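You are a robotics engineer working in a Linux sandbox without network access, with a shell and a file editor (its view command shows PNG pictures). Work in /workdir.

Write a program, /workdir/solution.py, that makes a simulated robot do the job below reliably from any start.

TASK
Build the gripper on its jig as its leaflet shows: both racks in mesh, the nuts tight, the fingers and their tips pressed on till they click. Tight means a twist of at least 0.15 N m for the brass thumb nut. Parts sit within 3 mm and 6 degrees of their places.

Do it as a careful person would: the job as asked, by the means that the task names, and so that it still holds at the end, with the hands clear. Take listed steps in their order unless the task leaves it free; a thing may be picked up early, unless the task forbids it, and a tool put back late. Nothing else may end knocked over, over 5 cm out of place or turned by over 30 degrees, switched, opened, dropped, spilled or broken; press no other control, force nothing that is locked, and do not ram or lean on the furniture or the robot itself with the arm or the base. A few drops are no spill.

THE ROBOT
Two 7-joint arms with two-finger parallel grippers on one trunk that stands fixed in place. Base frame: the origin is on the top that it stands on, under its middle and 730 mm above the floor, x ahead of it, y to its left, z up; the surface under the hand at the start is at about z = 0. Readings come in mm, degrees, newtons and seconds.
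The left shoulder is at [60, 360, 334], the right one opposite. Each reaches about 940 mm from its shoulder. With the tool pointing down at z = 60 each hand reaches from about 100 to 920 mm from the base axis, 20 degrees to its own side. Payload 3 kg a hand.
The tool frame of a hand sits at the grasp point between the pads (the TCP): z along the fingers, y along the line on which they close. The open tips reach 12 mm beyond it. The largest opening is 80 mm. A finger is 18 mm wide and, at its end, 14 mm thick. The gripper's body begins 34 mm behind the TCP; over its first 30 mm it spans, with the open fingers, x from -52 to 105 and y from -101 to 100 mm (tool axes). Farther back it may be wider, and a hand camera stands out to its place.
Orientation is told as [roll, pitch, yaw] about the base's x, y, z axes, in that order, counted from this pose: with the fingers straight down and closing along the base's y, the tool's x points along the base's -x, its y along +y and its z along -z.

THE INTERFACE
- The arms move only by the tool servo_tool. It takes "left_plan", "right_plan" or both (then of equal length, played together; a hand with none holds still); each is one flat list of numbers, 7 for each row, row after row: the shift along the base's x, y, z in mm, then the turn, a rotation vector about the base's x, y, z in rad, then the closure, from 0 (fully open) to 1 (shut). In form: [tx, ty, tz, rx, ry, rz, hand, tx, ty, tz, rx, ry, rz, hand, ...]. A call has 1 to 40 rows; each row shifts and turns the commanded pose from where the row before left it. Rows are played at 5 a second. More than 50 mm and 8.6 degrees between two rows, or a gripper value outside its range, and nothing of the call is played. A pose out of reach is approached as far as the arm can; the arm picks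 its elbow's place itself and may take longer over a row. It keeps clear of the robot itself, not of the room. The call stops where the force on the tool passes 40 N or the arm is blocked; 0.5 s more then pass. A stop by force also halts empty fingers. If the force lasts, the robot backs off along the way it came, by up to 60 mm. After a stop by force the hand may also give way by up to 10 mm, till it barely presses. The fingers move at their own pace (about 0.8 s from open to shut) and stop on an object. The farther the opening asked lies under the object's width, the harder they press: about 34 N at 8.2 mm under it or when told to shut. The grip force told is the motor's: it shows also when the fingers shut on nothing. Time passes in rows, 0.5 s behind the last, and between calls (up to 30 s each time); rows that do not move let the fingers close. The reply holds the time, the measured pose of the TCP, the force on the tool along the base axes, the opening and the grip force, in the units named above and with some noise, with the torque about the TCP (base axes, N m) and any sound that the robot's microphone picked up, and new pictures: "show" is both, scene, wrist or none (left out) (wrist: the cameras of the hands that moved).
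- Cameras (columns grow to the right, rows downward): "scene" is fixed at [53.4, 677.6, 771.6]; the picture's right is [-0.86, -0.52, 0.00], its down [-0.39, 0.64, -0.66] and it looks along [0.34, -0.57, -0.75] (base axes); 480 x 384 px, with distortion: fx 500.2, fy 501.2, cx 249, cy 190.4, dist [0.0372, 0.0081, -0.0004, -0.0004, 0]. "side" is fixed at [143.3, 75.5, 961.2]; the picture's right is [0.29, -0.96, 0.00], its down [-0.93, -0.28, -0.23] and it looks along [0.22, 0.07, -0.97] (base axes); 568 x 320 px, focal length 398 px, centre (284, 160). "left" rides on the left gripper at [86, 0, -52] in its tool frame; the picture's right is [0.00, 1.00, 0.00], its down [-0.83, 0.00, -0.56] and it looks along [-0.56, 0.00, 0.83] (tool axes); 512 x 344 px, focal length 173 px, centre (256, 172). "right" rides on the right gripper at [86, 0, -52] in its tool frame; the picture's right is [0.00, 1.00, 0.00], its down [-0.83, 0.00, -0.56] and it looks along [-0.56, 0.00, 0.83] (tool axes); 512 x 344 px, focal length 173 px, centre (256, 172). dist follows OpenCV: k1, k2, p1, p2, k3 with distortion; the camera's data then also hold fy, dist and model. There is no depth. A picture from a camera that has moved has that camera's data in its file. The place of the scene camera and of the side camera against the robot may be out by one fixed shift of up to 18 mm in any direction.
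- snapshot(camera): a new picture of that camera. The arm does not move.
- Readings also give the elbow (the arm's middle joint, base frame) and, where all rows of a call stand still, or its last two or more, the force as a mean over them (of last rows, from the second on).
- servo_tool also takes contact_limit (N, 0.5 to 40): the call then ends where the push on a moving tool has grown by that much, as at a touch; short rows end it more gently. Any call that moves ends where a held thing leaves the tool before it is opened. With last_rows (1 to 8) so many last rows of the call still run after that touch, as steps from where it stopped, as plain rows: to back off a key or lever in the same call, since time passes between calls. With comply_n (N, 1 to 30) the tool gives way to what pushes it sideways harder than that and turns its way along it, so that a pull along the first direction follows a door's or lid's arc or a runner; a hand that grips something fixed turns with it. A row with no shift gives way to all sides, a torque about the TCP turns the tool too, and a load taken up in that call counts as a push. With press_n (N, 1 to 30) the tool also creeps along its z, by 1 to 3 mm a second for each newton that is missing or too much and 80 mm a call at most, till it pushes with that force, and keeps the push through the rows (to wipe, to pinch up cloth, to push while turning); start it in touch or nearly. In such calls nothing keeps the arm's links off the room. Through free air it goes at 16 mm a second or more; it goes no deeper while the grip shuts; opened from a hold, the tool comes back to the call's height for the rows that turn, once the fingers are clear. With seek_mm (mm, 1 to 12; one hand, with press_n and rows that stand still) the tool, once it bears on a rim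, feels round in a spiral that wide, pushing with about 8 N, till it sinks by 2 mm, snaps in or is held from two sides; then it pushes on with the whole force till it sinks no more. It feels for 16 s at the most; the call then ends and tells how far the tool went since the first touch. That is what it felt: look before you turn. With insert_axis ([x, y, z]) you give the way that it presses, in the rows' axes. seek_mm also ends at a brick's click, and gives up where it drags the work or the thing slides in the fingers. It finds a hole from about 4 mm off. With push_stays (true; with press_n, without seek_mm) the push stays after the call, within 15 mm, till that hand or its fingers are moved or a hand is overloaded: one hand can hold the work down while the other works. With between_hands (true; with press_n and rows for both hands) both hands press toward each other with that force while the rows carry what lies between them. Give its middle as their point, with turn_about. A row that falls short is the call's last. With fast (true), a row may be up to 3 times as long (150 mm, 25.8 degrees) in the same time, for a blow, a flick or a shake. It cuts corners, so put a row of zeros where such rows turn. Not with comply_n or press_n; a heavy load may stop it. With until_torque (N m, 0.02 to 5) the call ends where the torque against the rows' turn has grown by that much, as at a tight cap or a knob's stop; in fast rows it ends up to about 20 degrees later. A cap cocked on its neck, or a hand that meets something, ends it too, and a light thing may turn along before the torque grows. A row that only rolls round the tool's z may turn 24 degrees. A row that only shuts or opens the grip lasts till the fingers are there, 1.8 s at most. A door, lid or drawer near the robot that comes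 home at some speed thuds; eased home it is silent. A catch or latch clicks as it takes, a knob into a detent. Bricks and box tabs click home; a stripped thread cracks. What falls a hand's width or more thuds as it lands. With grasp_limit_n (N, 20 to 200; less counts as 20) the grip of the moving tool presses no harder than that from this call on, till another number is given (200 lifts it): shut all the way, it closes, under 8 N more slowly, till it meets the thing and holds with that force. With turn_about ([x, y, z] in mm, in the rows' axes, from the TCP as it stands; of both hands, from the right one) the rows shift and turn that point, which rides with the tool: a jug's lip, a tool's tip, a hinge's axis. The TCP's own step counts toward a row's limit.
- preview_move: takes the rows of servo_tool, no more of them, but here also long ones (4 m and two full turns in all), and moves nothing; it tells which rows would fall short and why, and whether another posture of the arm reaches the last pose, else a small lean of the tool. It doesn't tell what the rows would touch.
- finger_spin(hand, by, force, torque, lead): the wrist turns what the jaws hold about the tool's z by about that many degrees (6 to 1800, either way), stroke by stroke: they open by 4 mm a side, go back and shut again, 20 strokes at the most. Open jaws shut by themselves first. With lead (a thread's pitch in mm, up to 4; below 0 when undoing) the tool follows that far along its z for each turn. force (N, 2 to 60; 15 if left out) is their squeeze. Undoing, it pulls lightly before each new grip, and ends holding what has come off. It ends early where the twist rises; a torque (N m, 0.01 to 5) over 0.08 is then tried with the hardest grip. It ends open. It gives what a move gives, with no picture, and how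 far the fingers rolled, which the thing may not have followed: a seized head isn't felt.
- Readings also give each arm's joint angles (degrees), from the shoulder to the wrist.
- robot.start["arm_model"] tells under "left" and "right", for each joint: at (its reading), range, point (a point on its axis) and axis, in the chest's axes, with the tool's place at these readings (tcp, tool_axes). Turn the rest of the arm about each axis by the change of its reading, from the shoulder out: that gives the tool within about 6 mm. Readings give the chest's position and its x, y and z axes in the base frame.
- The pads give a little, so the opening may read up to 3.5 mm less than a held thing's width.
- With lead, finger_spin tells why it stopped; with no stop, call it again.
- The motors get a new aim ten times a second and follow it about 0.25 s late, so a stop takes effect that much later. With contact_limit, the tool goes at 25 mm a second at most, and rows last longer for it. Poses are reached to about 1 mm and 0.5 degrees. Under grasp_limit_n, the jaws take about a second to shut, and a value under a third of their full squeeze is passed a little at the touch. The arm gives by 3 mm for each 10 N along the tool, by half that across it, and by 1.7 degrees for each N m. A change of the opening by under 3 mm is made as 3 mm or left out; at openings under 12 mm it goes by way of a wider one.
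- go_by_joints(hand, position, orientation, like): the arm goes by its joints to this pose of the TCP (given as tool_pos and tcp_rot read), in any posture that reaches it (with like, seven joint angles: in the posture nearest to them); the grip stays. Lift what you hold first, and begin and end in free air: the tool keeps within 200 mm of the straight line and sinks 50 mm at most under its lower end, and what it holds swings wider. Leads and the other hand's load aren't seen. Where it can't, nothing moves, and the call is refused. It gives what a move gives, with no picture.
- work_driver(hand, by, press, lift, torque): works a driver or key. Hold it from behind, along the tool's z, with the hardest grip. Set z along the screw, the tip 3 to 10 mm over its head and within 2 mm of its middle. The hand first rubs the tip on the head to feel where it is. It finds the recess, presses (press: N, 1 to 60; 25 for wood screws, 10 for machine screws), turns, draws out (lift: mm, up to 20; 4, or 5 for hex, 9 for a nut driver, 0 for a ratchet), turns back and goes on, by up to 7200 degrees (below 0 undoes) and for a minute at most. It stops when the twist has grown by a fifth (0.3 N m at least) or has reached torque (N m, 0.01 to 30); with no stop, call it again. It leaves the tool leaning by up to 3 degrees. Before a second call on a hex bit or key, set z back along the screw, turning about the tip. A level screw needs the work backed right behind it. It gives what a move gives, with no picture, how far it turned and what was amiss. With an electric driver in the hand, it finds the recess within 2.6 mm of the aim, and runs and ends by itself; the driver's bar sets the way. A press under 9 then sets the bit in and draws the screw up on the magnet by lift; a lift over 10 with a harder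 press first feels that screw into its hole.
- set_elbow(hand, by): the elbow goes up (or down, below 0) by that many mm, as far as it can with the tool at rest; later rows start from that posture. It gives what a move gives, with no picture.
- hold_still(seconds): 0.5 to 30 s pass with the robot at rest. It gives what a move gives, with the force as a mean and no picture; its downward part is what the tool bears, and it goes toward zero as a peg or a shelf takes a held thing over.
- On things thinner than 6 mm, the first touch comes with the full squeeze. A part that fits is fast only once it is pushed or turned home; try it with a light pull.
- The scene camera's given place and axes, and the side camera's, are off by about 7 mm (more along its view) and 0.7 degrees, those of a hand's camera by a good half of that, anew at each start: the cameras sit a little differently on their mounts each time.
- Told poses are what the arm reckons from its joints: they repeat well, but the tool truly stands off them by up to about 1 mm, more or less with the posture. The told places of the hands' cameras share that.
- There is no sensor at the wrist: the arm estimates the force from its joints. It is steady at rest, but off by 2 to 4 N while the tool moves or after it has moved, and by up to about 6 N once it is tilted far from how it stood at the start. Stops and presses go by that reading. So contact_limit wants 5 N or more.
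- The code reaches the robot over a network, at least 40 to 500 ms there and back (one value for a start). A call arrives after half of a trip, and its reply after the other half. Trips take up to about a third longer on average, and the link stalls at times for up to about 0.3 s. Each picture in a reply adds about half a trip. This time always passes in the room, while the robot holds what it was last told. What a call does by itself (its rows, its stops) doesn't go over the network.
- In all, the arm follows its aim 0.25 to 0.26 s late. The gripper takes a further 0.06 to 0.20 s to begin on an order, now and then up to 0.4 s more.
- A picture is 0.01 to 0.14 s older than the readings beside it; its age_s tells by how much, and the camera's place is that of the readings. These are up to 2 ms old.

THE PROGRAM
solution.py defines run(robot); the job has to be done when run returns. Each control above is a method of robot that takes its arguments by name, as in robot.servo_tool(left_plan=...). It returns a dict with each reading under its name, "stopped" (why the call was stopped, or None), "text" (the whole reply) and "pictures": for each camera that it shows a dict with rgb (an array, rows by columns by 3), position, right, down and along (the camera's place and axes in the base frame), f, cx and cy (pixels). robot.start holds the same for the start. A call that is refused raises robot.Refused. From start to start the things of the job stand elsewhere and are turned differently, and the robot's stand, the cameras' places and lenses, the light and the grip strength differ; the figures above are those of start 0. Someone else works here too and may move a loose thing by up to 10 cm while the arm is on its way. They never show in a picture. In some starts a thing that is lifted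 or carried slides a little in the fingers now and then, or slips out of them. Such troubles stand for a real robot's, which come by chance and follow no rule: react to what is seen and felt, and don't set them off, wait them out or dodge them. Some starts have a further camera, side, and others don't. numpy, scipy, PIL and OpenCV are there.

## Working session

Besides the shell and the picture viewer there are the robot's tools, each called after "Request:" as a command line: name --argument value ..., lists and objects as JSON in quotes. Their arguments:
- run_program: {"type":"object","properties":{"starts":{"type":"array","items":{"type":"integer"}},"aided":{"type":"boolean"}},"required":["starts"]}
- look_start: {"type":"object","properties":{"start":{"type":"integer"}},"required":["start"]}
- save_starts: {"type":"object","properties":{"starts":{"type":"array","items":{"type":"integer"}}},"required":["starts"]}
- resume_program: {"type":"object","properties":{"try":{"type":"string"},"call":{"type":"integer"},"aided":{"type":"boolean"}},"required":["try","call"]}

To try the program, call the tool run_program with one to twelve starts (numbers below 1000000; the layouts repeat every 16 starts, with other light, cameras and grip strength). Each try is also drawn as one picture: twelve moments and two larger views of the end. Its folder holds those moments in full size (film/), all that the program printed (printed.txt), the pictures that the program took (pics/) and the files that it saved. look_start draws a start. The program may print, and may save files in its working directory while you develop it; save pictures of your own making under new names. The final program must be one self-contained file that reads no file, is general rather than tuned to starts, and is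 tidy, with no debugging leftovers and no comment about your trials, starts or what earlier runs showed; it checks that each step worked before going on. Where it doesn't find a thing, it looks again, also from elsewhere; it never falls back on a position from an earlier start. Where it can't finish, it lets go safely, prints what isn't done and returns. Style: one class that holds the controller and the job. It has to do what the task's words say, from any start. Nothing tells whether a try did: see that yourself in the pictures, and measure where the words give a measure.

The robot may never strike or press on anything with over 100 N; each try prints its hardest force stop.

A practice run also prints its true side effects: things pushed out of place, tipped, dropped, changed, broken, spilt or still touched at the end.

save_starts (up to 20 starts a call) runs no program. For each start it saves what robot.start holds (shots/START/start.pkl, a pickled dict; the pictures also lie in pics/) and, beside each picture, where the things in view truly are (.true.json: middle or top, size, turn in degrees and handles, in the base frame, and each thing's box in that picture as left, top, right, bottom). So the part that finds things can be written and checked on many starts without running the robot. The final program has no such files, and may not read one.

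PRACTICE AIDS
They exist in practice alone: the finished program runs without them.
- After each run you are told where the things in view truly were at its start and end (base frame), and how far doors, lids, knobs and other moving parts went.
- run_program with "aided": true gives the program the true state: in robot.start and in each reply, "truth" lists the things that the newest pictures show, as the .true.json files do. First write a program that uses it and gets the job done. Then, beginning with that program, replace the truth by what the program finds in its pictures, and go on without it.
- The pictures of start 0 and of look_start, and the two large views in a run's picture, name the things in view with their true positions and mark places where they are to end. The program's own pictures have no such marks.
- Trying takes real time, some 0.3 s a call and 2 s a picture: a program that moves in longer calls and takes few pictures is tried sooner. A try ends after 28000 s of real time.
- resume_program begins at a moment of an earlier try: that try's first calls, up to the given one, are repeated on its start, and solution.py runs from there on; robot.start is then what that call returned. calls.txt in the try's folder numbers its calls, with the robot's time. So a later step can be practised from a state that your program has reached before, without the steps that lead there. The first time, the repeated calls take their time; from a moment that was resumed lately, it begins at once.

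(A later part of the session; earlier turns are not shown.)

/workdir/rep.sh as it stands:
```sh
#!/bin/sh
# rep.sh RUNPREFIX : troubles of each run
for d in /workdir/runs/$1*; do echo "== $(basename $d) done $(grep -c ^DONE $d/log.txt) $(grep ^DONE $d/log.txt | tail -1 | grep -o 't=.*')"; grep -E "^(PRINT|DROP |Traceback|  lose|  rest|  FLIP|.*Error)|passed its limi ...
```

```bash
cd /workdir; ./rep.sh 024; grep -A200 "DONE second nut" runs/024_start53/log.txt | grep -v preview | cut -c1-165 | tail -75
```

```text
== 024_start51 done 13 t=2291.8 cpu=124
 lose housing [465. 335. 1.] from jig [ 67. 211.]
 a housing is not where it was. v22 0.2
 rest housing [499. 373. 2.] [0. 0. 1.] est-true [ 1. -0.7 1.2] yaw 69.7/69.0 tilt 0.0/0
DROP pinion [477.3 188.2 52.3] jig [397.7 124.9]
 lose pinion [477. 188. 52.] from jig [80. 63.]
 the pinion slipped out of the fingers. v51 0.83
 rest pinion [474. 189. 1.] [-0. 0. 1.] est-true [0.8 0.5 1.5] yaw 15.0/-123.0 tilt 0.0/0
DROP rack [ 261.2 -148.6 57.5] jig [397.4 126.3]
 lose rack [ 261. -149. 57.] from jig [-136. -275.]
 the rack slipped out of the fingers. v68 0.7
 rest rack [ 248. -139. 7.] [-0. 1. -0.] est-true [1. 0.2 2.2] yaw 152.5/153.0 tilt 90.1/90
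DROP cover [451.8 41. 128.8] jig [397.5 126.3]
 lose cover [452. 41. 129.] from jig [ 54. -85.]
 the cover slipped out of the fingers. v92 0.89
 rest cover [428. 6. 6.] [ 0.1 -0. 1. ] est-true [0.3 0.5 2.5] yaw 106.2/-74.0 tilt 4.1/4
DROP nut [363.3 259.6 72.2] jig [397.3 125.1]
== 024_start52 done 13 t=2235.7 cpu=140
DROP motor [386.2 221.5 66.7] jig [346.9 75.7]
 lose motor [386. 222. 67.] from jig [ 39. 146.]
 the motor slipped out of the fingers. v15 0.75
 rest motor [385. 222. -0.] [0. 0. 1.] est-true [ 0. 0.3 -0.6] yaw 9.0/107.0 tilt 0.0/0
DROP guide [102.9 207.3 40.9] jig [346.3 75.6]
 lose guide [103. 207. 41.] from jig [-243. 132.]
 the guide slipped out of the fingers. v43 0.85
 rest guide [108. 179. 1.] [-0. -0. 1.] est-true [-0.8 0.2 0.5] yaw 103.1/-77.0 tilt 0.0/0
DROP pinion [305.9 214.9 69.5] jig [346.8 75.3]
 lose pinion [306. 215. 70.] from jig [-41. 140.]
 the pinion slipped out of the fingers. v58 0.79
 rest pinion [299. 169. 12.] [-0.9 0.2 -0.2] est-true [ 0.2 0.3 -0.5] yaw 80.1/-168.0 tilt 103.3/106
 FLIPPED [-39.6, 67.2, 63.4, 154.6, -133.3, 36.7, 56.3]
 lose pinion [251. -4. -0.] from jig [-96. -80.]
 a pinion is not where it was. v72 0.16
 rest pinion [249. -18. 0.] [0. 0. 1.] est-true [-0.2 1.2 0.5] yaw 18.0/61.0 tilt 0.0/0
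== 024_start53 done 13 t=1686.2 cpu=115
DROP motor [358.4 218.3 98.8] jig [397.1 124.5]
 lose motor [358. 218. 99.] from jig [-39. 94.]
 the motor slipped out of the fingers. v21 0.73
 rest motor [390. 274. 12.] [-1. 0.2 0. ] est-true [ 0.4 -0.3 -0.6] yaw -18.4/162.0 tilt 90.0/90
 lose motor [254. -81. 0.] from jig [-143. -206.]
 a motor is not where it was. v32 0.12
 the arm was stopped on its way. v38 0.19
 #164 z 113.3 F [-0.2, -1.0, 0.1] w 80.0 | right hand out of reach, approached as far as the arm can: row 2 (row 2: the arm would 
 #248 z 99.4 F [-0.8, -1.0, 0.9] w 56.0 | right hand out of reach, approached as far as the arm can: row 7 (row 7: the arm would m
 the guide lies otherwise than thought. v52 0.83
DROP guide [246.6 240.4 46.7] jig [396.6 125.1]
 lose guide [247. 240. 47.] from jig [-150. 115.]
 the guide slipped out of the fingers. v55 0.83
 rest guide [224. 248. -1.] [-0. -0. 1.] est-true [-0.6 -1.2 -0.8] yaw 162.1/162.0 tilt 0.0/0
DROP finger [373.4 -44.5 61.1] jig [396.2 125.7]
 lose finger [373. -44. 61.] from jig [ -23. -170.]
== 024_start54 done 12 t=1770.7 cpu=167
 FLIPPED [18.4, 24.7, 40.9, 149.9, -138.2, 49.2, -25.2]
DROP motor [140.2 238.4 57.9] jig [397.4 125.2]
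 lose motor [140. 238. 58.] from jig [-257. 113.]
 the motor slipped out of the fingers. v23 0.77
 rest motor [142. 240. 0.] [-0. -0. 1.] est-true [ 0.5 1.1 -0.1] yaw 18.0/67.0 tilt 0.0/0
DROP rack [226. 196. 53.] jig [397.4 125.2]
 lose rack [226. 196. 53.] from jig [-171. 71.]
 the rack slipped out of the fingers. v29 0.74
 rest rack [200. 188. 1.] [0. 0. 1.] est-true [ 0.8 -0. 1.5] yaw 174.3/175.0 tilt 0.0/0
 lose housing [397. 303. 103.] from jig [ -0. 178.]
 the housing slipped out of the fingers. v47 0.91
 rest housing [375. 371. 1.] [-0. 0. 1.] est-true [0.9 0.7 0.4] yaw 83.7/-96.0 tilt 0.1/0
DROP nut [336.1 12.6 125.2] jig [397.6 125.1]
 lose nut [336. 13. 125.] from jig [ -62. -113.]
 the nut slipped out of the fingers. v95 0.83
 rest nut [343. 20. 11.] [-1. -0.2 -0. ] est-true [ 0.5 -0.2 0.7] yaw -41.4/138.0 tilt 90.0/90
    sink (10, 1.2) False at [-0.2  0.2 10.4 -0.3  0.3 -0. ]
    sink (3, 2.5) False at [-0.1  0.2  3.  -0.3  0.3 -0. ]
    sink (-3.5, 1.2) True at [-0.2  0.8  1.9 -0.3  0.3 -0. ]
   #954 28 z 129.0 F [-7.4, -8.8, 29.1] w 17.9 | heard: snap
    push (28,) at [-1.9  0.6  0.5  0.1  0.5 -0.1]
  assembly [-0.3  0.4  0.9  0.2 -0.3  0.1] seat [-0.   1.2  0.   0.   0.2 -0. ] 0.54
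  confirm v120 [-0.4  0.4  0.1 -0.4 -3.6 -0.3] 0.8 est-true [-0.3  0.7 -1.5] yaw -90.1/90.0 tilt 2.7/2
DONE first finger #957 t=1344.4 cpu=86
  refit finger v122 [ 0.6  0.8  0.4  0.   0.  -0.7] 0.87 est-true [-0.3 -0.3 -0.3] yaw 164.5/-15.0 tilt 101.9/103
  take True 1  lean 19.0 w 17.0 spot [array([435., -37.])] #974
  set_down [442. -53.  68.] #981
  FLIPPED [15.5, 23.9, 13.4, 147.1, 147.5, 57.0, 0.0]
  lose finger [436. -35.   0.] from jig [  39. -160.]
PRINT Trying again: a finger is not where it was. v123 agreed 0.12
  rest finger [431. -43.  -0.] [ 0. -0.  1.] est-true [-0.1 -0.2 -0.5] yaw 59.3/-120.0 tilt 0.0/0
find_again missing [] v131 #1013
  refit finger v133 [-0.3 -0.  -0.4  0.  -0.   1.4] 0.87 est-true [-0.3 -0.  -0.8] yaw 60.8/-120.0 tilt 0.0/0
  take True 1  lean 8.0 w 17.9 spot [] #1024
  held v135 [-0.3  0.7 -0.4 -0.   0.   0. ] 0.82 0.42 est-true [ 0.1 -0.7 -0.4] yaw 90.0/-90.0 tilt 0.7/1
  assembly [ 0.  -0.4  1.  -0.1 -0.7  0.1] seat [ 0.3  1.4 -0.  -0.  -1.3  0.1] 0.68
    sink (18, 3) False at [ 0.3 -0.1 17.9 -0.1  0.1  0.1]
  held v136 [-0.1 -0.  -0.1  0.1  0.  -0. ] 0.78 0.66 est-true [ 0.5 -0.3  0.3] yaw 90.0/-90.0 tilt 2.1/2
  assembly [ 0.1 -0.4  1.2 -0.1 -0.7 -0. ] seat [ 0.2  0.4 -0.  -0.  -0.9  0. ] 0.58
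    sink (10, 1.2) False at [-0.1 -0.6 10.2  0.2 -0.2  0.1]
    sink (3, 2.5) False at [ 0.6 -0.4  3.4  0.2 -0.2  0.1]
    sink (-3.5, 1.2) True at [ 1.1 -0.3  1.9  0.3 -0.2  0.1]
   #1042 28 z 115.3 F [-4.5, -8.9, 27.5] w 17.9 | heard: snap
    push (28,) at [ 2.1 -1.2 -0.2  0.8 -0.5  0.4]
  assembly [-0.1 -0.2  0.9 -0.1 -0.4 -0. ] seat [ 0.1  0.7  0.  -0.   0.1  0. ] 0.71
  confirm v137 [-0.4  0.6 -0.1 -0.5  2.1  0.5] 0.88 est-true [-0.1  0.4 -1.4] yaw 90.4/-90.0 tilt 0.6/0
DONE second finger #1045 t=1490.7 cpu=105
    shade 0.90859747
    shade 0.5770639
  study tip v140 est-true [ 0.5 -0.8  0.9] yaw 5.6/153.0 tilt 90.0/90
  refit tip v142 [ 0.3 -0.3 -1.1  0.   0.   0.3] 0.8 est-true [ 0.8 -1.1 -0.2] yaw 14.3/153.0 tilt 90.0/90
  take True 1  lean 15.0 w 23.7 spot [array([284.,  -8.])] #1071
DROP tip [288.5 -16.2  39.5] jig [397.1 124.3]
  set_down [290. -17.  57.] #1081
  refit tip v144 [-1.7  1.3 -0.5 -0.  -0.  -0.7] 0.75 est-true [-1.2 -0.1 -1. ] yaw 128.3/132.0 tilt 90.0/90
  take True 1  lean 30.0 w 23.7 spot [] #1097
  held v146 [-0.3 -0.8 -0.3  0.1 -0.  -0.1] 0.52 0.41 est-true [-0.1 -0.5 -1.2] yaw -90.3/-91.0 tilt 2.7/3
  assembly [-1.1  0.8  1.5 -0.1 -0.2 -0. ] seat [ 0.  -0.9  0.   0.5 -0.4  0.2] 0.67
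    sink (22, 3) False at [-0.7 -1.3 22.  -0.2  0.1 -0.3]
  held v147 [ 0.4  0.   0.5 -0.2 -0.   0.1] 0.6 0.48 est-true [ 0.1  0.5 -0.9] yaw -90.5/-91.0 tilt 2.7/3
  assembly [-0.9  0.8  1.7 -0.2 -0.2 -0.1] seat [-0.2 -0.  -0.   0.2  0.   0. ] 0.67
    sink (14, 1.2) False at [ 0.8  0.1 13.3 -0.2 -0.1 -0.1]
    sink (3, 2.5) True at [ 0.6  0.3  6.3 -0.2 -0.2  0. ]
   #1114 28 z 141.6 F [-4.9, -3.1, 27.1] w 24.6 | heard: snap
    push (28,) at [-0.3  1.   0.4  0.2  0.6  0.2]
  assembly [-0.8  0.9  0.7 -0.2 -0.1  0.1] seat [-0.   0.4  0.   0.2 -0.   0.3] 0.74
  confirm v148 [-0.6  1.3 -0.   0.3 -0.4  0.2] 0.56 est-true [ 0.   1.5 -2.6] yaw -89.4/-90.0 tilt 3.3/4
DONE first tip #1117 t=1588.7 cpu=111
  FLIPPED [9.6, 16.9, 37.4, 135.7, 116.2, 33.5, 22.4]
    shade 0.6615232
    shade 0.89951444
    shade 1.1428572
    shade 0.67552394
  study tip v153 est-true [-0.8 -0.   0.7] yaw 52.7/-129.0 tilt 90.0/90
  refit tip v155 [ 0.   0.3 -1.2  0.  -0.   0.1] 0.78 est-true [-0.8  0.3 -0.5] yaw 43.5/-129.0 tilt 90.0/90
  take True 0  lean 30.0 w 23.7 spot [] #1154
  held v157 [-0.3 -0.  -0.4  0.1  0.  -0. ] 0.44 0.33 est-true [ 0.5 -0.1 -0.5] yaw -89.6/90.0 tilt 0.9/1
  assembly [-0.1  0.8  2.2  0.3 -0.2  0.3] seat [ 0.1 -0.2 -0.  -0.3 -0.3 -0.3] 0.78
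    sink (22, 3) False at [ 0.4  0.2 22.4 -0.3 -0.1  0.1]
  held v158 [-0.3  0.3 -0.5 -0.1 -0.   0.1] 0.52 0.47 est-true [-0.   1.3  0.3] yaw -89.6/90.0 tilt 0.4/0
  assembly [-0.1  0.8  1.9  0.3 -0.3  0.3] seat [-0.1  0.1  0.   0.1  0.2 -0.2] 0.71
    sink (14, 1.2) False at [ 0.2  0.5 13.8  0.3  0.4  0.2]
    sink (3, 2.5) True at [0.4 0.8 6.7 0.5 0.3 0.2]
   #1171 28 z 147.5 F [0.6, -2.2, 27.3] w 24.6 | heard: snap
    push (28,) at [-0.4  2.1  0.6 -0.1 -0.5 -0.2]
  assembly [-0.2  0.5  2.4  0.1 -0.2  0.3] seat [ 0.1  0.1 -0.  -0.1  0.4  0. ] 0.67
  confirm v159 [-0.3  0.5  0.1 -0.2 -0.2 -0.4] 0.5 est-true [-0.5  1.9 -1.2] yaw 89.8/90.0 tilt 0.8/1
DONE second tip #1174 t=1686.2 cpu=115
centre False v161 #1189 [(array([-1.6, -0.6,  0.1, -2.4, -0. ,  0. ]), 'est-true [-1.6  0.   0.2] yaw 90.1/91.0 tilt 2.7/4'), (array([-4.1,  0.3,  0. , -0.2,  0. ,  
centre True v163 #1197 [(array([-1.7, -0.6,  0.1, -2.2,  0. , -0. ]), 'est-true [-1.7 -0.   0.2] yaw 90.0/91.0 tilt 2.7/4'), (array([-0.9,  0.1,  0.1, -0.7,  0.1,  0
PRINT The gripper is built. v163 agreed 0.15
```

```bash
cd /workdir/dev; wc -l *.py | tail -40; cat f_job.py
```

```text
    14 m3.py
    10 m4.py
    13 m5.py
    20 m6.py
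    10 m7.py
    15 m8.py
    11 m9.py
    98 meas.py
    20 mkres.py
    18 mksurv.py
    28 mods.py
    12 mont.py
    11 s1.py
    22 s2.py
    13 s3.py
     7 sv.py
    17 sv2.py
     5 t1.py
    49 t10.py
    30 t2.py
    16 t3.py
    15 t4.py
    23 t5.py
    27 t6.py
    15 t7.py
    14 t8.py
    19 t9.py
     5 u1.py
    15 u2.py
     8 u3.py
    10 u4.py
    35 x_collect.py
    85 x_debug.py
    19 x_drop.py
    21 x_probe.py
    18 x_resume.py
    15 x_survey.py
    25 y1.py
     6 y2.py
  2645 total

    # ------------------------------------------------------------ planning

    def efforts(self, grips, places, chosen, relief, setting=None, gap=RELEASE, floor=0):
        """What it costs to hold a part at the places by the chosen grips, as an array [hand, place, grip].
        `setting` is the part's kind, if it is to be set down on the bench there."""
        exact = (places[:, None] @ grips.tools[chosen]).reshape(-1, 4, 4)
        tools = eased(setting, places, grips.tools[chosen]).reshape(-1, 4, 4) if setting else exact
        openings = np.tile(np.round(grips.widths[chosen] + gap), len(places))
        costs = np.tile(grips.costs[chosen], len(places)) / 2 + (lean_of(tools) / 60) ** 2 + (lean_of(exact) - lean_of(tools)) / 12
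        for opening in np.unique(openings):
            costs[openings == opening] += crowding(relief, tools[openings == opening], int(opening), floor)
        result = np.full((2, len(places), len(chosen)), np.inf)
        for row, (hand, side) in zip(result, SIDES.items()):
            across = -side * tools[:, 1, 3]
            own = np.where(across < 480, costs + 3 * ramp(across, 300, 480), np.inf)
            own[own < np.inf] += awkwardness(self.arms[hand], relief, tools[own < np.inf], 50)
            row[:, chosen] = own.reshape(len(places), -1)
        return result

    def takes(self, part, relief, chosen=None):
        """What it costs to take the part where it lies, as an array [hand, twin, grip]."""
        kind, floor = part.kind, part.pose[2, 3] * (part.pose[2, 2] > 0.99)
        chosen = np.ones_like(kind.grips.final) if chosen is None else chosen
        change = np.array([0.7 * (hand != self.hand) for hand in SIDES])[:, None, None]
        return self.efforts(kind.grips, part.pose @ kind.twins, chosen, relief, gap=GAP, floor=floor) + change + part.demerits

    def places(self):
        """Where each part is to end, by its step's name."""
        places = {'jig': self.built['jig'].pose}
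        for name, _, seat, offset in self.steps:
            places[name] = places[seat] @ offset
        return places

    def finished(self, heights, count=None):
        """The map with the first `count` steps' parts drawn in at their places."""
        for name, kind, _, _ in self.steps[:count]:
            draw(heights, kind.body, self.places()[name], 1)
        return heights

    def free_places(self, part, rests):
        """Poses in which the part could be set down in the rests, at roomy spots of the mat that lie well apart."""
        room = CELL * cv2.distanceTransform(np.uint8(self.mat & (make_relief(self.heights(part)).bare == 0)), cv2.DIST_L2, 3)
        spots = MAP_CORNER + CELL * (np.moveaxis(np.indices(MAP_SIZE), 0, -1) + 0.5)
        away = np.linalg.norm(spots - self.built['jig'].pose[:2, 3] + [80, 0], axis=2)
        cramped = ramp(np.linalg.norm(np.abs(spots) - np.abs(self.arms['left'].points[0, :2]), axis=2), 260, 160)
        merit = np.where(room > part.body.radius + 10, np.minimum(room, 90) - away / 8 - 50 * cramped, -np.inf)
        found = []
        while len(found) < 7 and merit.max() > -np.inf:
            found.append(spots[np.unravel_index(merit.argmax(), MAP_SIZE)])
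            merit[np.linalg.norm(spots - found[-1], axis=2) < 80] = -np.inf
        return np.array([shift(*spot, 0) @ turn(EZ, a) @ shift(*-apply(rest, part.body.middle)[:2], 0) @ rest
                         for spot in found for a in range(0, 360, 30) for rest in rests]).reshape(-1, 4, 4)

    def plans(self, part, goal):
        """Ways to take the part, best first: straight to its goal, or else to a spot where a better grip is possible."""
        kind, grips, relief = part.kind, part.kind.grips, make_relief(self.heights(part))
        fitting = self.efforts(grips, goal @ kind.twins, grips.final, relief)
        onward = fitting.min(1, keepdims=True)
        for hand, twin, grip in cheapest(self.takes(part, relief, np.isfinite(onward).any((0, 1))) + onward, 5):
            twins = kind.twins[[i for i, in cheapest(fitting[hand, :, grip], 3)]]
            yield make_plan(hand, kind.twins[twin], grips, grip, twins=twins)
        taking, (_, holds, sets) = self.takes(part, relief), usable_grips(kind)
        for _ in range(3):
            yield from self.detours(part, taking, onward, relief)
            fit_for = (holds & np.isfinite(onward).any((0, 1))).any(1)
            onward = np.where(sets[fit_for].any(0), 0, np.inf)[None, None]

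    def detours(self, part, taking, onward, relief):
        """Plans that set the part down elsewhere, judged also by the grips that could follow there."""
        kind, grips = part.kind, part.kind.grips
        rests, holds, sets = usable_grips(kind)
        wanted, first = np.isfinite(onward).any((0, 1)), taking.min(1, keepdims=True)
        shared = sets & np.isfinite(first).any((0, 1)) & (holds & wanted).any(1, keepdims=True)
        places = self.free_places(part, rests[shared.any(1)][:3])
        if not len(places):
            return
        chosen = np.isin(np.arange(len(wanted)), cheapest(np.where(shared.any(0), first.min((0, 1)), np.inf), 24))
        setting = first + self.efforts(grips, places, chosen, relief, kind)
        total, twins = np.full_like(setting, np.inf), kind.twins[::kind.folds // 6 or 1]
        for count, (i,) in enumerate(cheapest(setting.min((0, 2)), 120)):
            then = (self.efforts(grips, places[i] @ twins, wanted, relief, gap=GAP) + onward).min((1, 2))
            total[:, i] = setting[:, i] + np.minimum(then, then[::-1] + 0.7)[:, None]
            if count > 22 and np.isfinite(total).any((0, 2)).sum() > 8:
                break
        for hand, grip in cheapest(total.min(1), 4):
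            yield make_plan(hand, kind.twins[taking[hand, :, grip].argmin()], grips, grip,
                            spots=[places[i] for i, in cheapest(total[hand, :, grip], 6)])

    def rough_plans(self, part):
        """Plans that only get a part out of a corner: they grip it at any angle, and it turns between the pads."""
        grips = rough_grips(part.kind, part.pose)
        costs = self.efforts(grips, part.pose[None], grips.widths < 80 - GAP, make_relief(self.heights(part)), gap=GAP)
        for hand, _, grip in cheapest(costs + np.random.default_rng(part.doubts).random(costs.shape), 6):
            yield make_plan(hand, np.eye(4), grips, grip, rough=True)

    def places_for_held(self):
        """Places where the hand could set down what it holds, best first, and last of all where that came from."""
        part, relief = self.held.part, make_relief(self.heights())
        grip = SimpleNamespace(tools=inverse(self.held.pose)[None], widths=np.array([self.held.width]), costs=np.zeros(1))
        places = self.free_places(part, usable_grips(part.kind)[0])
        if len(places):
            costs = self.efforts(grip, places, np.ones(1, bool), relief, part.kind)[list(SIDES).index(self.hand), :, 0]
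            yield from (places[i] for i, in cheapest(costs, 8))
        yield self.held.source

    # ------------------------------------------------------------ taking and setting down

    def approach(self, tool, height, opening=None):
        """Goes to `height` over the tool pose by way of a second viewpoint. Returns both pictures, or None."""
        wide, low = make_relief(self.with_margin(self.heights())).wide, raised(tool, height)
        for x, y in ((-50, 20), (0, 50), (0, -50), (0, 0)):
            aside = shift(*(tool[:2, :2] @ (x, y)), 35) @ low
            aside = raised(aside, max(0, 14 - clearance(wide, aside[None], self.riders(opening))[0]))
            if aside[2, 3] < low[2, 3] + (120 if x or y else 300) and self.travel(aside, [low, tool], opening):
                views = [self.look()]
                self.check_loose(views[0], tool[:3, 3])
                return views + [self.look()] if self.travel(low) else None
        return None

    def check_loose(self, view, point):
        """Notes the loose parts near the point that are no longer where they were. An empty hand stops for that."""
        for part in self.loose:
            if part.pose is not None and np.linalg.norm(part.pose[:2, 3] - point[:2]) < 200:
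                hiders = self.things(part) + [(TRUNK, np.eye(4))]
                shown = len(visible_edges(part.body, part.pose, view, hiders + [(part.body, part.pose)])[0])
                pull = stiffness([2, 2, 1, 1, 1, 4])
                if shown > 0.35 * len(part.body.points) and fit_pose(part.body.alone, part.pose, [view], pull, (4, 3, 2), hiders)[1] < 0.3:
                    self.lose(part, part.pose[:3, 3])
                    if not self.held:
                        raise Trouble('a %s is not where it was' % part.kind.name)

    def refit(self, part, views):
        """Fits a loose part's pose anew. Raises Trouble if it isn't there."""
        part.pose, agreed = fit_lying(part.kind, part.pose, views, (6, 4, 3, 2, 1.5, 1.5), self.things(part))
        if agreed < max(0.45 - 0.06 * part.doubts, 0.3):
            self.lose(part, part.pose[:3, 3])
            raise Trouble('a %s is not where it was' % part.kind.name)

    def study(self, part):
        """Looks closely at what the survey can't tell: how a pinion's teeth stand, which way a tip's socket faces."""
        if part.studied or part.kind.name not in ('pinion', 'tip'):
            return
        middle, relief = apply(part.pose, part.body.middle), make_relief(self.heights())
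        hands = [hand for hand in (self.hand, *SIDES) if self.vantages(hand, relief, middle, 0, 0, 130)]
        self.use(hands[0] if hands else self.hand)
        views = list(self.look_at(middle, [(0, 0, 130)])) or list(self.look_at(middle, [(0, 20, 170), (180, 20, 170)]))
        if not views:
            raise Trouble("the %s can't be seen from near" % part.kind.name)
        if part.kind.name == 'pinion':
            self.refit(part, views)
            part.pose = part.pose @ turn(EZ, tooth_turn(views, part.pose))
        else:
            self.find_socket(part, middle, views)
        part.studied = True

    def find_socket(self, part, middle, views):
        """Turns a tip's pose so that its socket is on the side that looks hollow."""
        about, hiders = shift(*part.body.middle), self.things(part)
        guesses = [part.pose @ about @ turn(EX, a) @ inverse(about) for a in (0, 90, 180, 270)]
        floor = apply(part.pose, part.body.hull)[:, 2].min()
        guesses = [raised(p, floor - apply(p, part.body.hull)[:, 2].min()) for p in guesses]
        fits = sorted((fit_lying(part.kind, p, views, (5, 3, 2, 1.5), hiders) for p in guesses), key=lambda fit: -fit[1])
        if fits[0][1] < max(0.45 - 0.06 * part.doubts, 0.3):
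            self.lose(part, middle)
            raise Trouble('a tip is not where it was')
        doubts = []
        for p, agreed in fits:
            wishes = [(np.degrees(np.arctan2(-p[1, 2], -p[0, 2])), 48 if p[2, 2] > -0.5 else 5, 120)] * int(p[2, 2] < 0.5)
            shades = [face_shade(view, fit_lying(part.kind, p, [view], (3, 2, 1.5), hiders)[0], hiders)
                      for view in self.look_at(middle, wishes)]
            doubts.append(next((shade for shade in shades if shade), 0.75 + fits[0][1] - agreed))
            if doubts[-1] < 0.62:
                break
        part.pose = fits[int(np.argmin(doubts))][0]

    def take(self, part, plan):
        """Grips the part and lifts it. False if the arm can't get there. A like grip counts as worse from now on."""
        grips, grip, width = part.kind.grips, plan.grip, plan.width
        part.demerits[plan.hand] += 0.6 * ramp(np.sum(grips.tools[:, :3, :3] * grip[:3, :3], axis=(1, 2)), 2.85, 3)
        self.use(list(SIDES)[plan.hand])
        views = self.approach(part.pose @ plan.twin @ grip, 30, width + GAP)
        if not views:
            return False
        self.refit(part, views)
        tool = part.pose @ plan.twin @ grip
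        if np.linalg.norm(difference(raised(tool, 30), self.tool()) * [1, 1, 1, 40, 40, 40]) > 16:
            raise Trouble('the %s lies otherwise than thought' % part.kind.name)
        self.move(raised(tool, 30))
        self.settle(raised(tool, 30))
        if self.lower(24, 4, 8) or self.lower(self.tool()[2, 3] - tool[2, 3]):
            self.move(raised(self.aim, 1.5))
            if self.tool()[2, 3] > tool[2, 3] + 4:
                raise Trouble('the fingers met something over the %s' % part.kind.name)
        slip = difference(np.eye(4), inverse(self.tool()) @ tool) * [1, 0, 1, 0, 1, 0]
        self.set_opening(0)
        if not (4 if plan.rough else width - 4.5) < self.opening() < width + 2.5:
            self.set_opening(width + GAP)
            raise Trouble("the %s wasn't gripped well" % part.kind.name)
        self.held = SimpleNamespace(part=part, pose=nudged(np.eye(4), slip) @ inverse(grip), width=width,
                                    opening=self.opening(), source=part.pose @ plan.twin, down=-tool[2, :3])
        part.pose = None
        self.move(raised(self.aim, 15), 5)
        return True

    def refit_held(self, view):
        """Fits the held part's pose in the hand anew. Raises Trouble if it has slid too far, or can't be made out."""
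        held, to_tool = self.held, inverse(view.tool)
        riding = SimpleNamespace(**{**vars(view), 'camera': to_tool @ view.camera,
                                    'hiders': [(b, to_tool @ p) for b, p in view.hiders[:-1]]})
        group = [(held.part.body, held.pose)]
        ray = unit((apply(held.pose, held.part.body.middle) - riding.camera[:3, 3]) * [1, 0, 1])
        pull = stiffness([0.6, 0.3, 0.1, 0.15, 0.15, 0.4], np.array([np.cross(EY, ray), EY, ray]).T)
        downs = unit(np.array([held.down, -view.tool[2, :3]]) * [1, 0, 1])
        slides = [shift(*far * down) for down in downs[downs @ ray < 0.9] for far in range(4, 22)]
        slide = max(slides, key=lambda p: agreement([edge_equations(group, p, riding, 1.5)]), default=np.eye(4))
        (change, agreed), (slide, better) = (fit_pose(group, p, [riding], pull, (3, 2, 1.5, 1.5), sway=0.02)
                                             for p in (np.eye(4), slide))
        slid = better > max(agreed + 0.08, 0.35)
        held.pose = (slide if slid else change) @ held.pose
        firm = better > 0.6 and apply(held.pose, held.part.body.hull)[:, 2].min() < 3
        if not firm if slid else agreed < 0.3:
            raise Trouble('the %s has slid in the fingers' % held.part.kind.name)

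    def release(self):
        """Lets go of the held part where it is, and lifts the hand off it."""
        held, self.held = self.held, None
        held.part.pose = self.tool() @ held.pose
        self.set_opening(held.width + RELEASE)
        self.move(raised(self.aim, 30), 10)

    def set_down(self, spots=()):
        """Sets the held part down on the bench, at one of the spots if the arm gets there."""
        part, grip, source = self.held.part, inverse(self.held.pose), self.held.source
        for place in chain(spots, self.places_for_held()):
            tool = eased(part.kind, place[None], grip[None])[0, 0]
            if self.travel(raised(tool, 22), [tool, raised(tool, 70)]):
                if self.lower(16, 2.5) or self.lower(10, 1.2, 5):
                    self.move(raised(self.aim, 0.5))
                self.release()
                part.pose = shift(*((part.pose - place) @ np.r_[part.body.middle, 1])[:2], 0) @ place
                part.studied &= source[2, :3] @ place[2, :3] > 0.99
                return
        raise Trouble('no place to set the %s down' % part.kind.name)

    def move_aside(self, part):
        """Takes a part to a spot where it is out of the way, and within reach to the end. Tells whether it did."""
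        self.study(part)
        taking, relief = self.takes(part, make_relief(self.heights(part))), make_relief(self.finished(self.heights(part)))
        for plan in chain(self.detours(part, taking, np.zeros_like(part.demerits), relief), self.rough_plans(part)):
            if self.take(part, plan):
                self.set_down(plan.spots)
                if plan.rough:
                    self.lose(part, part.pose[:3, 3])
                return True
        return False

    def hemmed_in(self):
        """The loose parts that no hand could take once the assembly has grown to where they are wanted."""
        for part in self.loose:
            count = max(i for i, step in enumerate(self.steps) if step[1] is part.kind)
            if part.pose is not None and np.linalg.norm(part.pose[:2, 3] - self.built['jig'].pose[:2, 3]) < 200:
                if self.takes(part, make_relief(self.finished(self.heights(part), count))).min() == np.inf:
                    yield part

    # ------------------------------------------------------------ fitting

    def refit_assembly(self, views, seat=None):
        """Fits all that is built as one, and then the seat of the next part by itself."""
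        pull = stiffness([1.5, 1.5, 1.5, 0.3, 0.3, 0.5])
        self.move_assembly(fit_pose(self.assembly(), self.jig_as_seen[self.hand], views, pull, (3, 2, 1.5, 1.5))[0])
        if seat and seat is not self.built['jig']:
            seat.pose, _ = fit_seated(seat, seat.pose, views, self.things(seat))

    def tool_over(self, place, height):
        return place @ shift(0, 0, height) @ inverse(self.held.pose)

    def height_over(self, place):
        return (inverse(place) @ self.tool() @ self.held.pose)[2, 3]

    def sink(self, place, height, step):
        """Lowers the held part along its seat's axis to that height. Tells whether it touched before."""
        goal = shift(*place[:3, 2] * min(height - self.height_over(place), -0.1)) @ self.aim
        return bool(self.play(line(self.aim, goal, step), contact_limit=6))

    def push(self, place, force, **options):
        self.play([], 10, press_n=force, insert_axis=(-place[:3, 2]).tolist(), **options)

    def line_up(self, seat, offset, views):
        """Brings the held part just over its place, going by the pictures. Returns that place."""
        entry = self.held.part.kind.entry
        self.refit_held(views[-1])
        self.refit_assembly(views, seat)
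        self.move(self.tool_over(seat.pose @ offset, entry + 20), 10)
        if self.sink(seat.pose @ offset, entry + 5, 3):
            raise Trouble('the %s met something over its place' % self.held.part.kind.name)
        self.play([], 2)
        views = [views[0], self.look()]
        self.refit_held(views[-1])
        self.refit_assembly(views, seat)
        self.settle(self.tool_over(seat.pose @ offset, entry + 5))
        return seat.pose @ offset

    def insert(self, place):
        """Lets the held part down into its place, feeling for the way in where it catches. Tells whether it is in."""
        kind, self.clicked = self.held.part.kind, False
        deep = 8.2 if kind.name == 'nut' else kind.entry - 5 if kind.press else 1.8
        if not any(self.sink(place, height, step) for height, step in ((kind.entry - 3, 1.2), (3, 2.5), (-3.5, 1.2))):
            return self.clicked
        for force, width in ((8, 3), (12, 4)):
            if self.height_over(place) > deep:
                self.push(place, force, seek_mm=width)
        if self.height_over(place) > deep:
            return False
        for force in (kind.press, 30) * bool(kind.press):
            if not self.clicked:
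                self.push(place, force)
        return self.clicked or not kind.press

    def roll_to(self, angle, **options):
        """Turns the hand about its own axis till its last joint stands at that angle from its middle."""
        arm = self.arms[self.hand]
        now = self.reading[self.hand + '_joint angles'][6] - np.degrees(arm.low[6] + arm.high[6]) / 2
        by = angle - now * np.sign(arm.axes[6] @ arm.tool[:3, 2])
        count = int(abs(by) / 23) + 1
        return self.play([self.aim @ turn(EZ, by * (i + 1) / count) for i in range(count)], 1, **options)

    def start_thread(self, place):
        """Gives the held nut its first turn. One that has sunk down the stud without meeting a thread is upside down."""
        if self.height_over(place) < 2:
            over = shift(*2 * NUT.middle) @ turn(EX, 180)
            self.held.pose, self.held.source = self.held.pose @ over, self.held.source @ over
            raise Trouble('the nut is upside down')
        self.roll_to(STROKE / 2)

    def tighten(self, nut, place):
        """Runs the nut down its stud, and on till the pads have slipped on it for some strokes. Tells whether it is tight."""
        point, hard = np.r_[nut.pose[:2, 3], place[2, 3] + 21.7], 0
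        for stroke in range(20):
            self.set_opening(27)
            self.roll_to(-STROKE / 2)
            upright = pose(point, Rotation.align_vectors([-place[:3, 2]], [self.aim[:3, 2]])[0].as_matrix() @ self.aim[:3, :3])
            if self.play(line(self.aim, upright, 4), contact_limit=8):
                raise Trouble('the fingers met something over the nut')
            self.settle(upright)
            self.set_opening(0)
            if self.opening() < 15:
                break
            hard = hard + 1 if self.roll_to(STROKE / 2, until_torque=TIGHT) else 0
            if hard:
                self.roll_to(STROKE / 2)
            if hard >= 4 and stroke >= 10:
                break
        self.set_opening(27)
        self.roll_to(0)
        self.move(raised(self.aim, 30), 10)
        return hard > 0

    def fit(self, name, seat, offset, twins):
        """Fits the held part on its seat and lets go. False if the arm can't get there or the part won't go in."""
        part = self.held.part
        for twin in [*twins, *twins][:3]:
            views = self.approach(self.tool_over(seat.pose @ offset @ twin, 0), part.kind.entry + 20)
            if views and self.insert(self.line_up(seat, offset @ twin, views)):
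                if part.kind.name == 'nut':
                    self.start_thread(seat.pose @ offset)
                self.release()
                tight = part.kind.name != 'nut' or self.tighten(part, seat.pose @ offset)
                self.confirm(part, seat, offset)
                self.remarks += ['the %s may not be tight' % name] * (not tight)
                self.built[name] = self.loose.pop([other is part for other in self.loose].index(True))
                return True
            if views:
                self.back_out(part.kind.entry + 10)
        return False

    def confirm(self, part, seat, offset):
        """Looks whether a part that was just let go sits on its seat, also from elsewhere. Raises Trouble if not."""
        views, heights = [], np.arange(0, part.kind.entry + 3, 3)
        around = self.look_at(apply(seat.pose @ offset, part.body.middle), [(bearing, 40, 150) for bearing in (180, 270, 90)])
        for view in chain([self.look()], around):
            views.append(view)
            self.refit_assembly(views, seat)
            goal = seat.pose @ offset
            part.pose, agreed = fit_seated(part, goal, views, self.things(part), heights if len(views) > 1 else (0,))
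            error = difference(np.eye(4), inverse(goal) @ part.pose)
            if agreed > 0.45 and np.linalg.norm(error[int(part.kind.play[0] > 1):3]) < 2.5:
                return
        if agreed < 0.35:
            self.lose(part, goal[:3, 3])
        elif abs(error[2]) < 2:
            return
        raise Trouble("the %s doesn't sit in its place" % part.kind.name)

    def centre_jaws(self):
        """Measures where the racks have slid to, and draws one back by pinching its tip. Done when both are in place."""
        jig = self.built['jig']
        views = list(self.look_at(apply(jig.pose, (0, 0, 100)), [(180, 15, 170), (180, 45, 150)])) or [self.look()]
        self.refit_assembly(views)
        places, errors = self.places(), {}
        for side in ('first', 'second'):
            jaw = [self.built[side + name] for name in (' rack', ' finger', ' tip')]
            rack = places[side + ' rack']
            group = [(part.body, inverse(rack) @ places[side + name]) for part, name in zip(jaw, (' rack', ' finger', ' tip'))]
            pull, hiders = stiffness([3, 0.3, 0.1, 2, 0.1, 0.3], rack[:3, :3]), self.things(*jaw)
            p, _ = max((fit_pose(group, rack @ shift(x, 0, 0), views, pull, hiders=hiders, sway=0.15) for x in range(-9, 10, 3)),
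                       key=lambda fit: fit[1])
            for part, (_, offset) in zip(jaw, group):
                part.pose = p @ offset
            errors[side] = (inverse(rack) @ p)[0, 3]
        side = max(errors, key=lambda side: abs(errors[side]))
        if abs(errors[side]) < 1.9:
            return True
        for a in (90, -90):
            tool = places[side + ' tip'] @ shift(0, 0, 15) @ turn(EZ, a) @ DOWN
            if self.travel(raised(tool, 30), [tool], 22 + 2 * abs(errors[side])):
                self.settle(raised(tool, 30))
                if not self.lower(30, 3):
                    self.set_opening(14)
                self.set_opening(24)
                self.back_out()
                return False
        self.use(next(hand for hand in SIDES if hand != self.hand))
        return False

    # ------------------------------------------------------------ the job

    def persist(self, work, tries):
        """Does the work till it tells that it is done. After a trouble the hand backs out and is emptied."""
        for _ in range(tries):
            try:
                self.free_arm()
                if self.held:
                    self.set_down()
                if self.lost_at is not None:
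                    self.find_again()
                if work():
                    return True
            except (Trouble, self.robot.Refused) as trouble:
                print('Trying again: %s.' % trouble)
                self.back_out()
        return False

    def back_out(self, height=30):
        self.aim = self.tool()
        with suppress(Trouble):
            self.play(line(self.aim, raised(self.aim, height), 10), 2)

    def make_room(self):
        """Moves aside a part that the assembly would hem in. Done when there is none that can be moved."""
        return not any(self.move_aside(part) for part in self.hemmed_in())

    def work_on(self, name, kind, seat, offset):
        """Brings a part of the kind a move nearer to its place. Done when it sits there."""
        if all(part.pose is None for part in self.loose if part.kind is kind):
            self.find_again()
        placed = [part for part in self.loose if part.pose is not None]
        parts = sorted((part for part in placed if part.kind is kind), key=lambda part: part.demerits.max() > 2.5)
        for part in parts:
            self.study(part)
            for plan in self.plans(part, self.built[seat].pose @ offset):
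                if self.take(part, plan):
                    if self.fit(name, self.built[seat], offset, plan.twins):
                        return True
                    self.set_down(plan.spots)
                    return False
        for part, other in product(parts, placed):
            if 0 < np.linalg.norm(other.pose[:2, 3] - part.pose[:2, 3]) < 150:
                with_it, without = (self.takes(part, make_relief(self.heights(*gone))) for gone in ([part], [part, other]))
                if np.isfinite(without).sum() > np.isfinite(with_it).sum() and self.move_aside(other):
                    return False
        if any(self.move_aside(part) for part in parts):
            return False
        for part in parts:
            self.lose(part, part.pose[:3, 3])
        raise Trouble('no way to take a %s' % kind.name if parts else 'no %s was found' % kind.name)

    def build(self):
        try:
            self.survey()
            self.persist(self.make_room, 6)
            if all(self.persist(lambda: self.work_on(*step), 15) for step in self.steps):
                if not self.persist(self.centre_jaws, 5):
                    self.remarks.append('the racks may have slid from their places')
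        except (Trouble, self.robot.Refused) as trouble:
            print('Giving up: %s.' % trouble)
        self.persist(lambda: self.park() or True, 2)
        self.remarks += ["the %s isn't fitted" % name for name, *_ in self.steps if name not in self.built]
        print('Not done: %s.' % '; '.join(self.remarks) if self.remarks else 'The gripper is built.')

def run(robot):
    GripperBuilder(robot).build()
```

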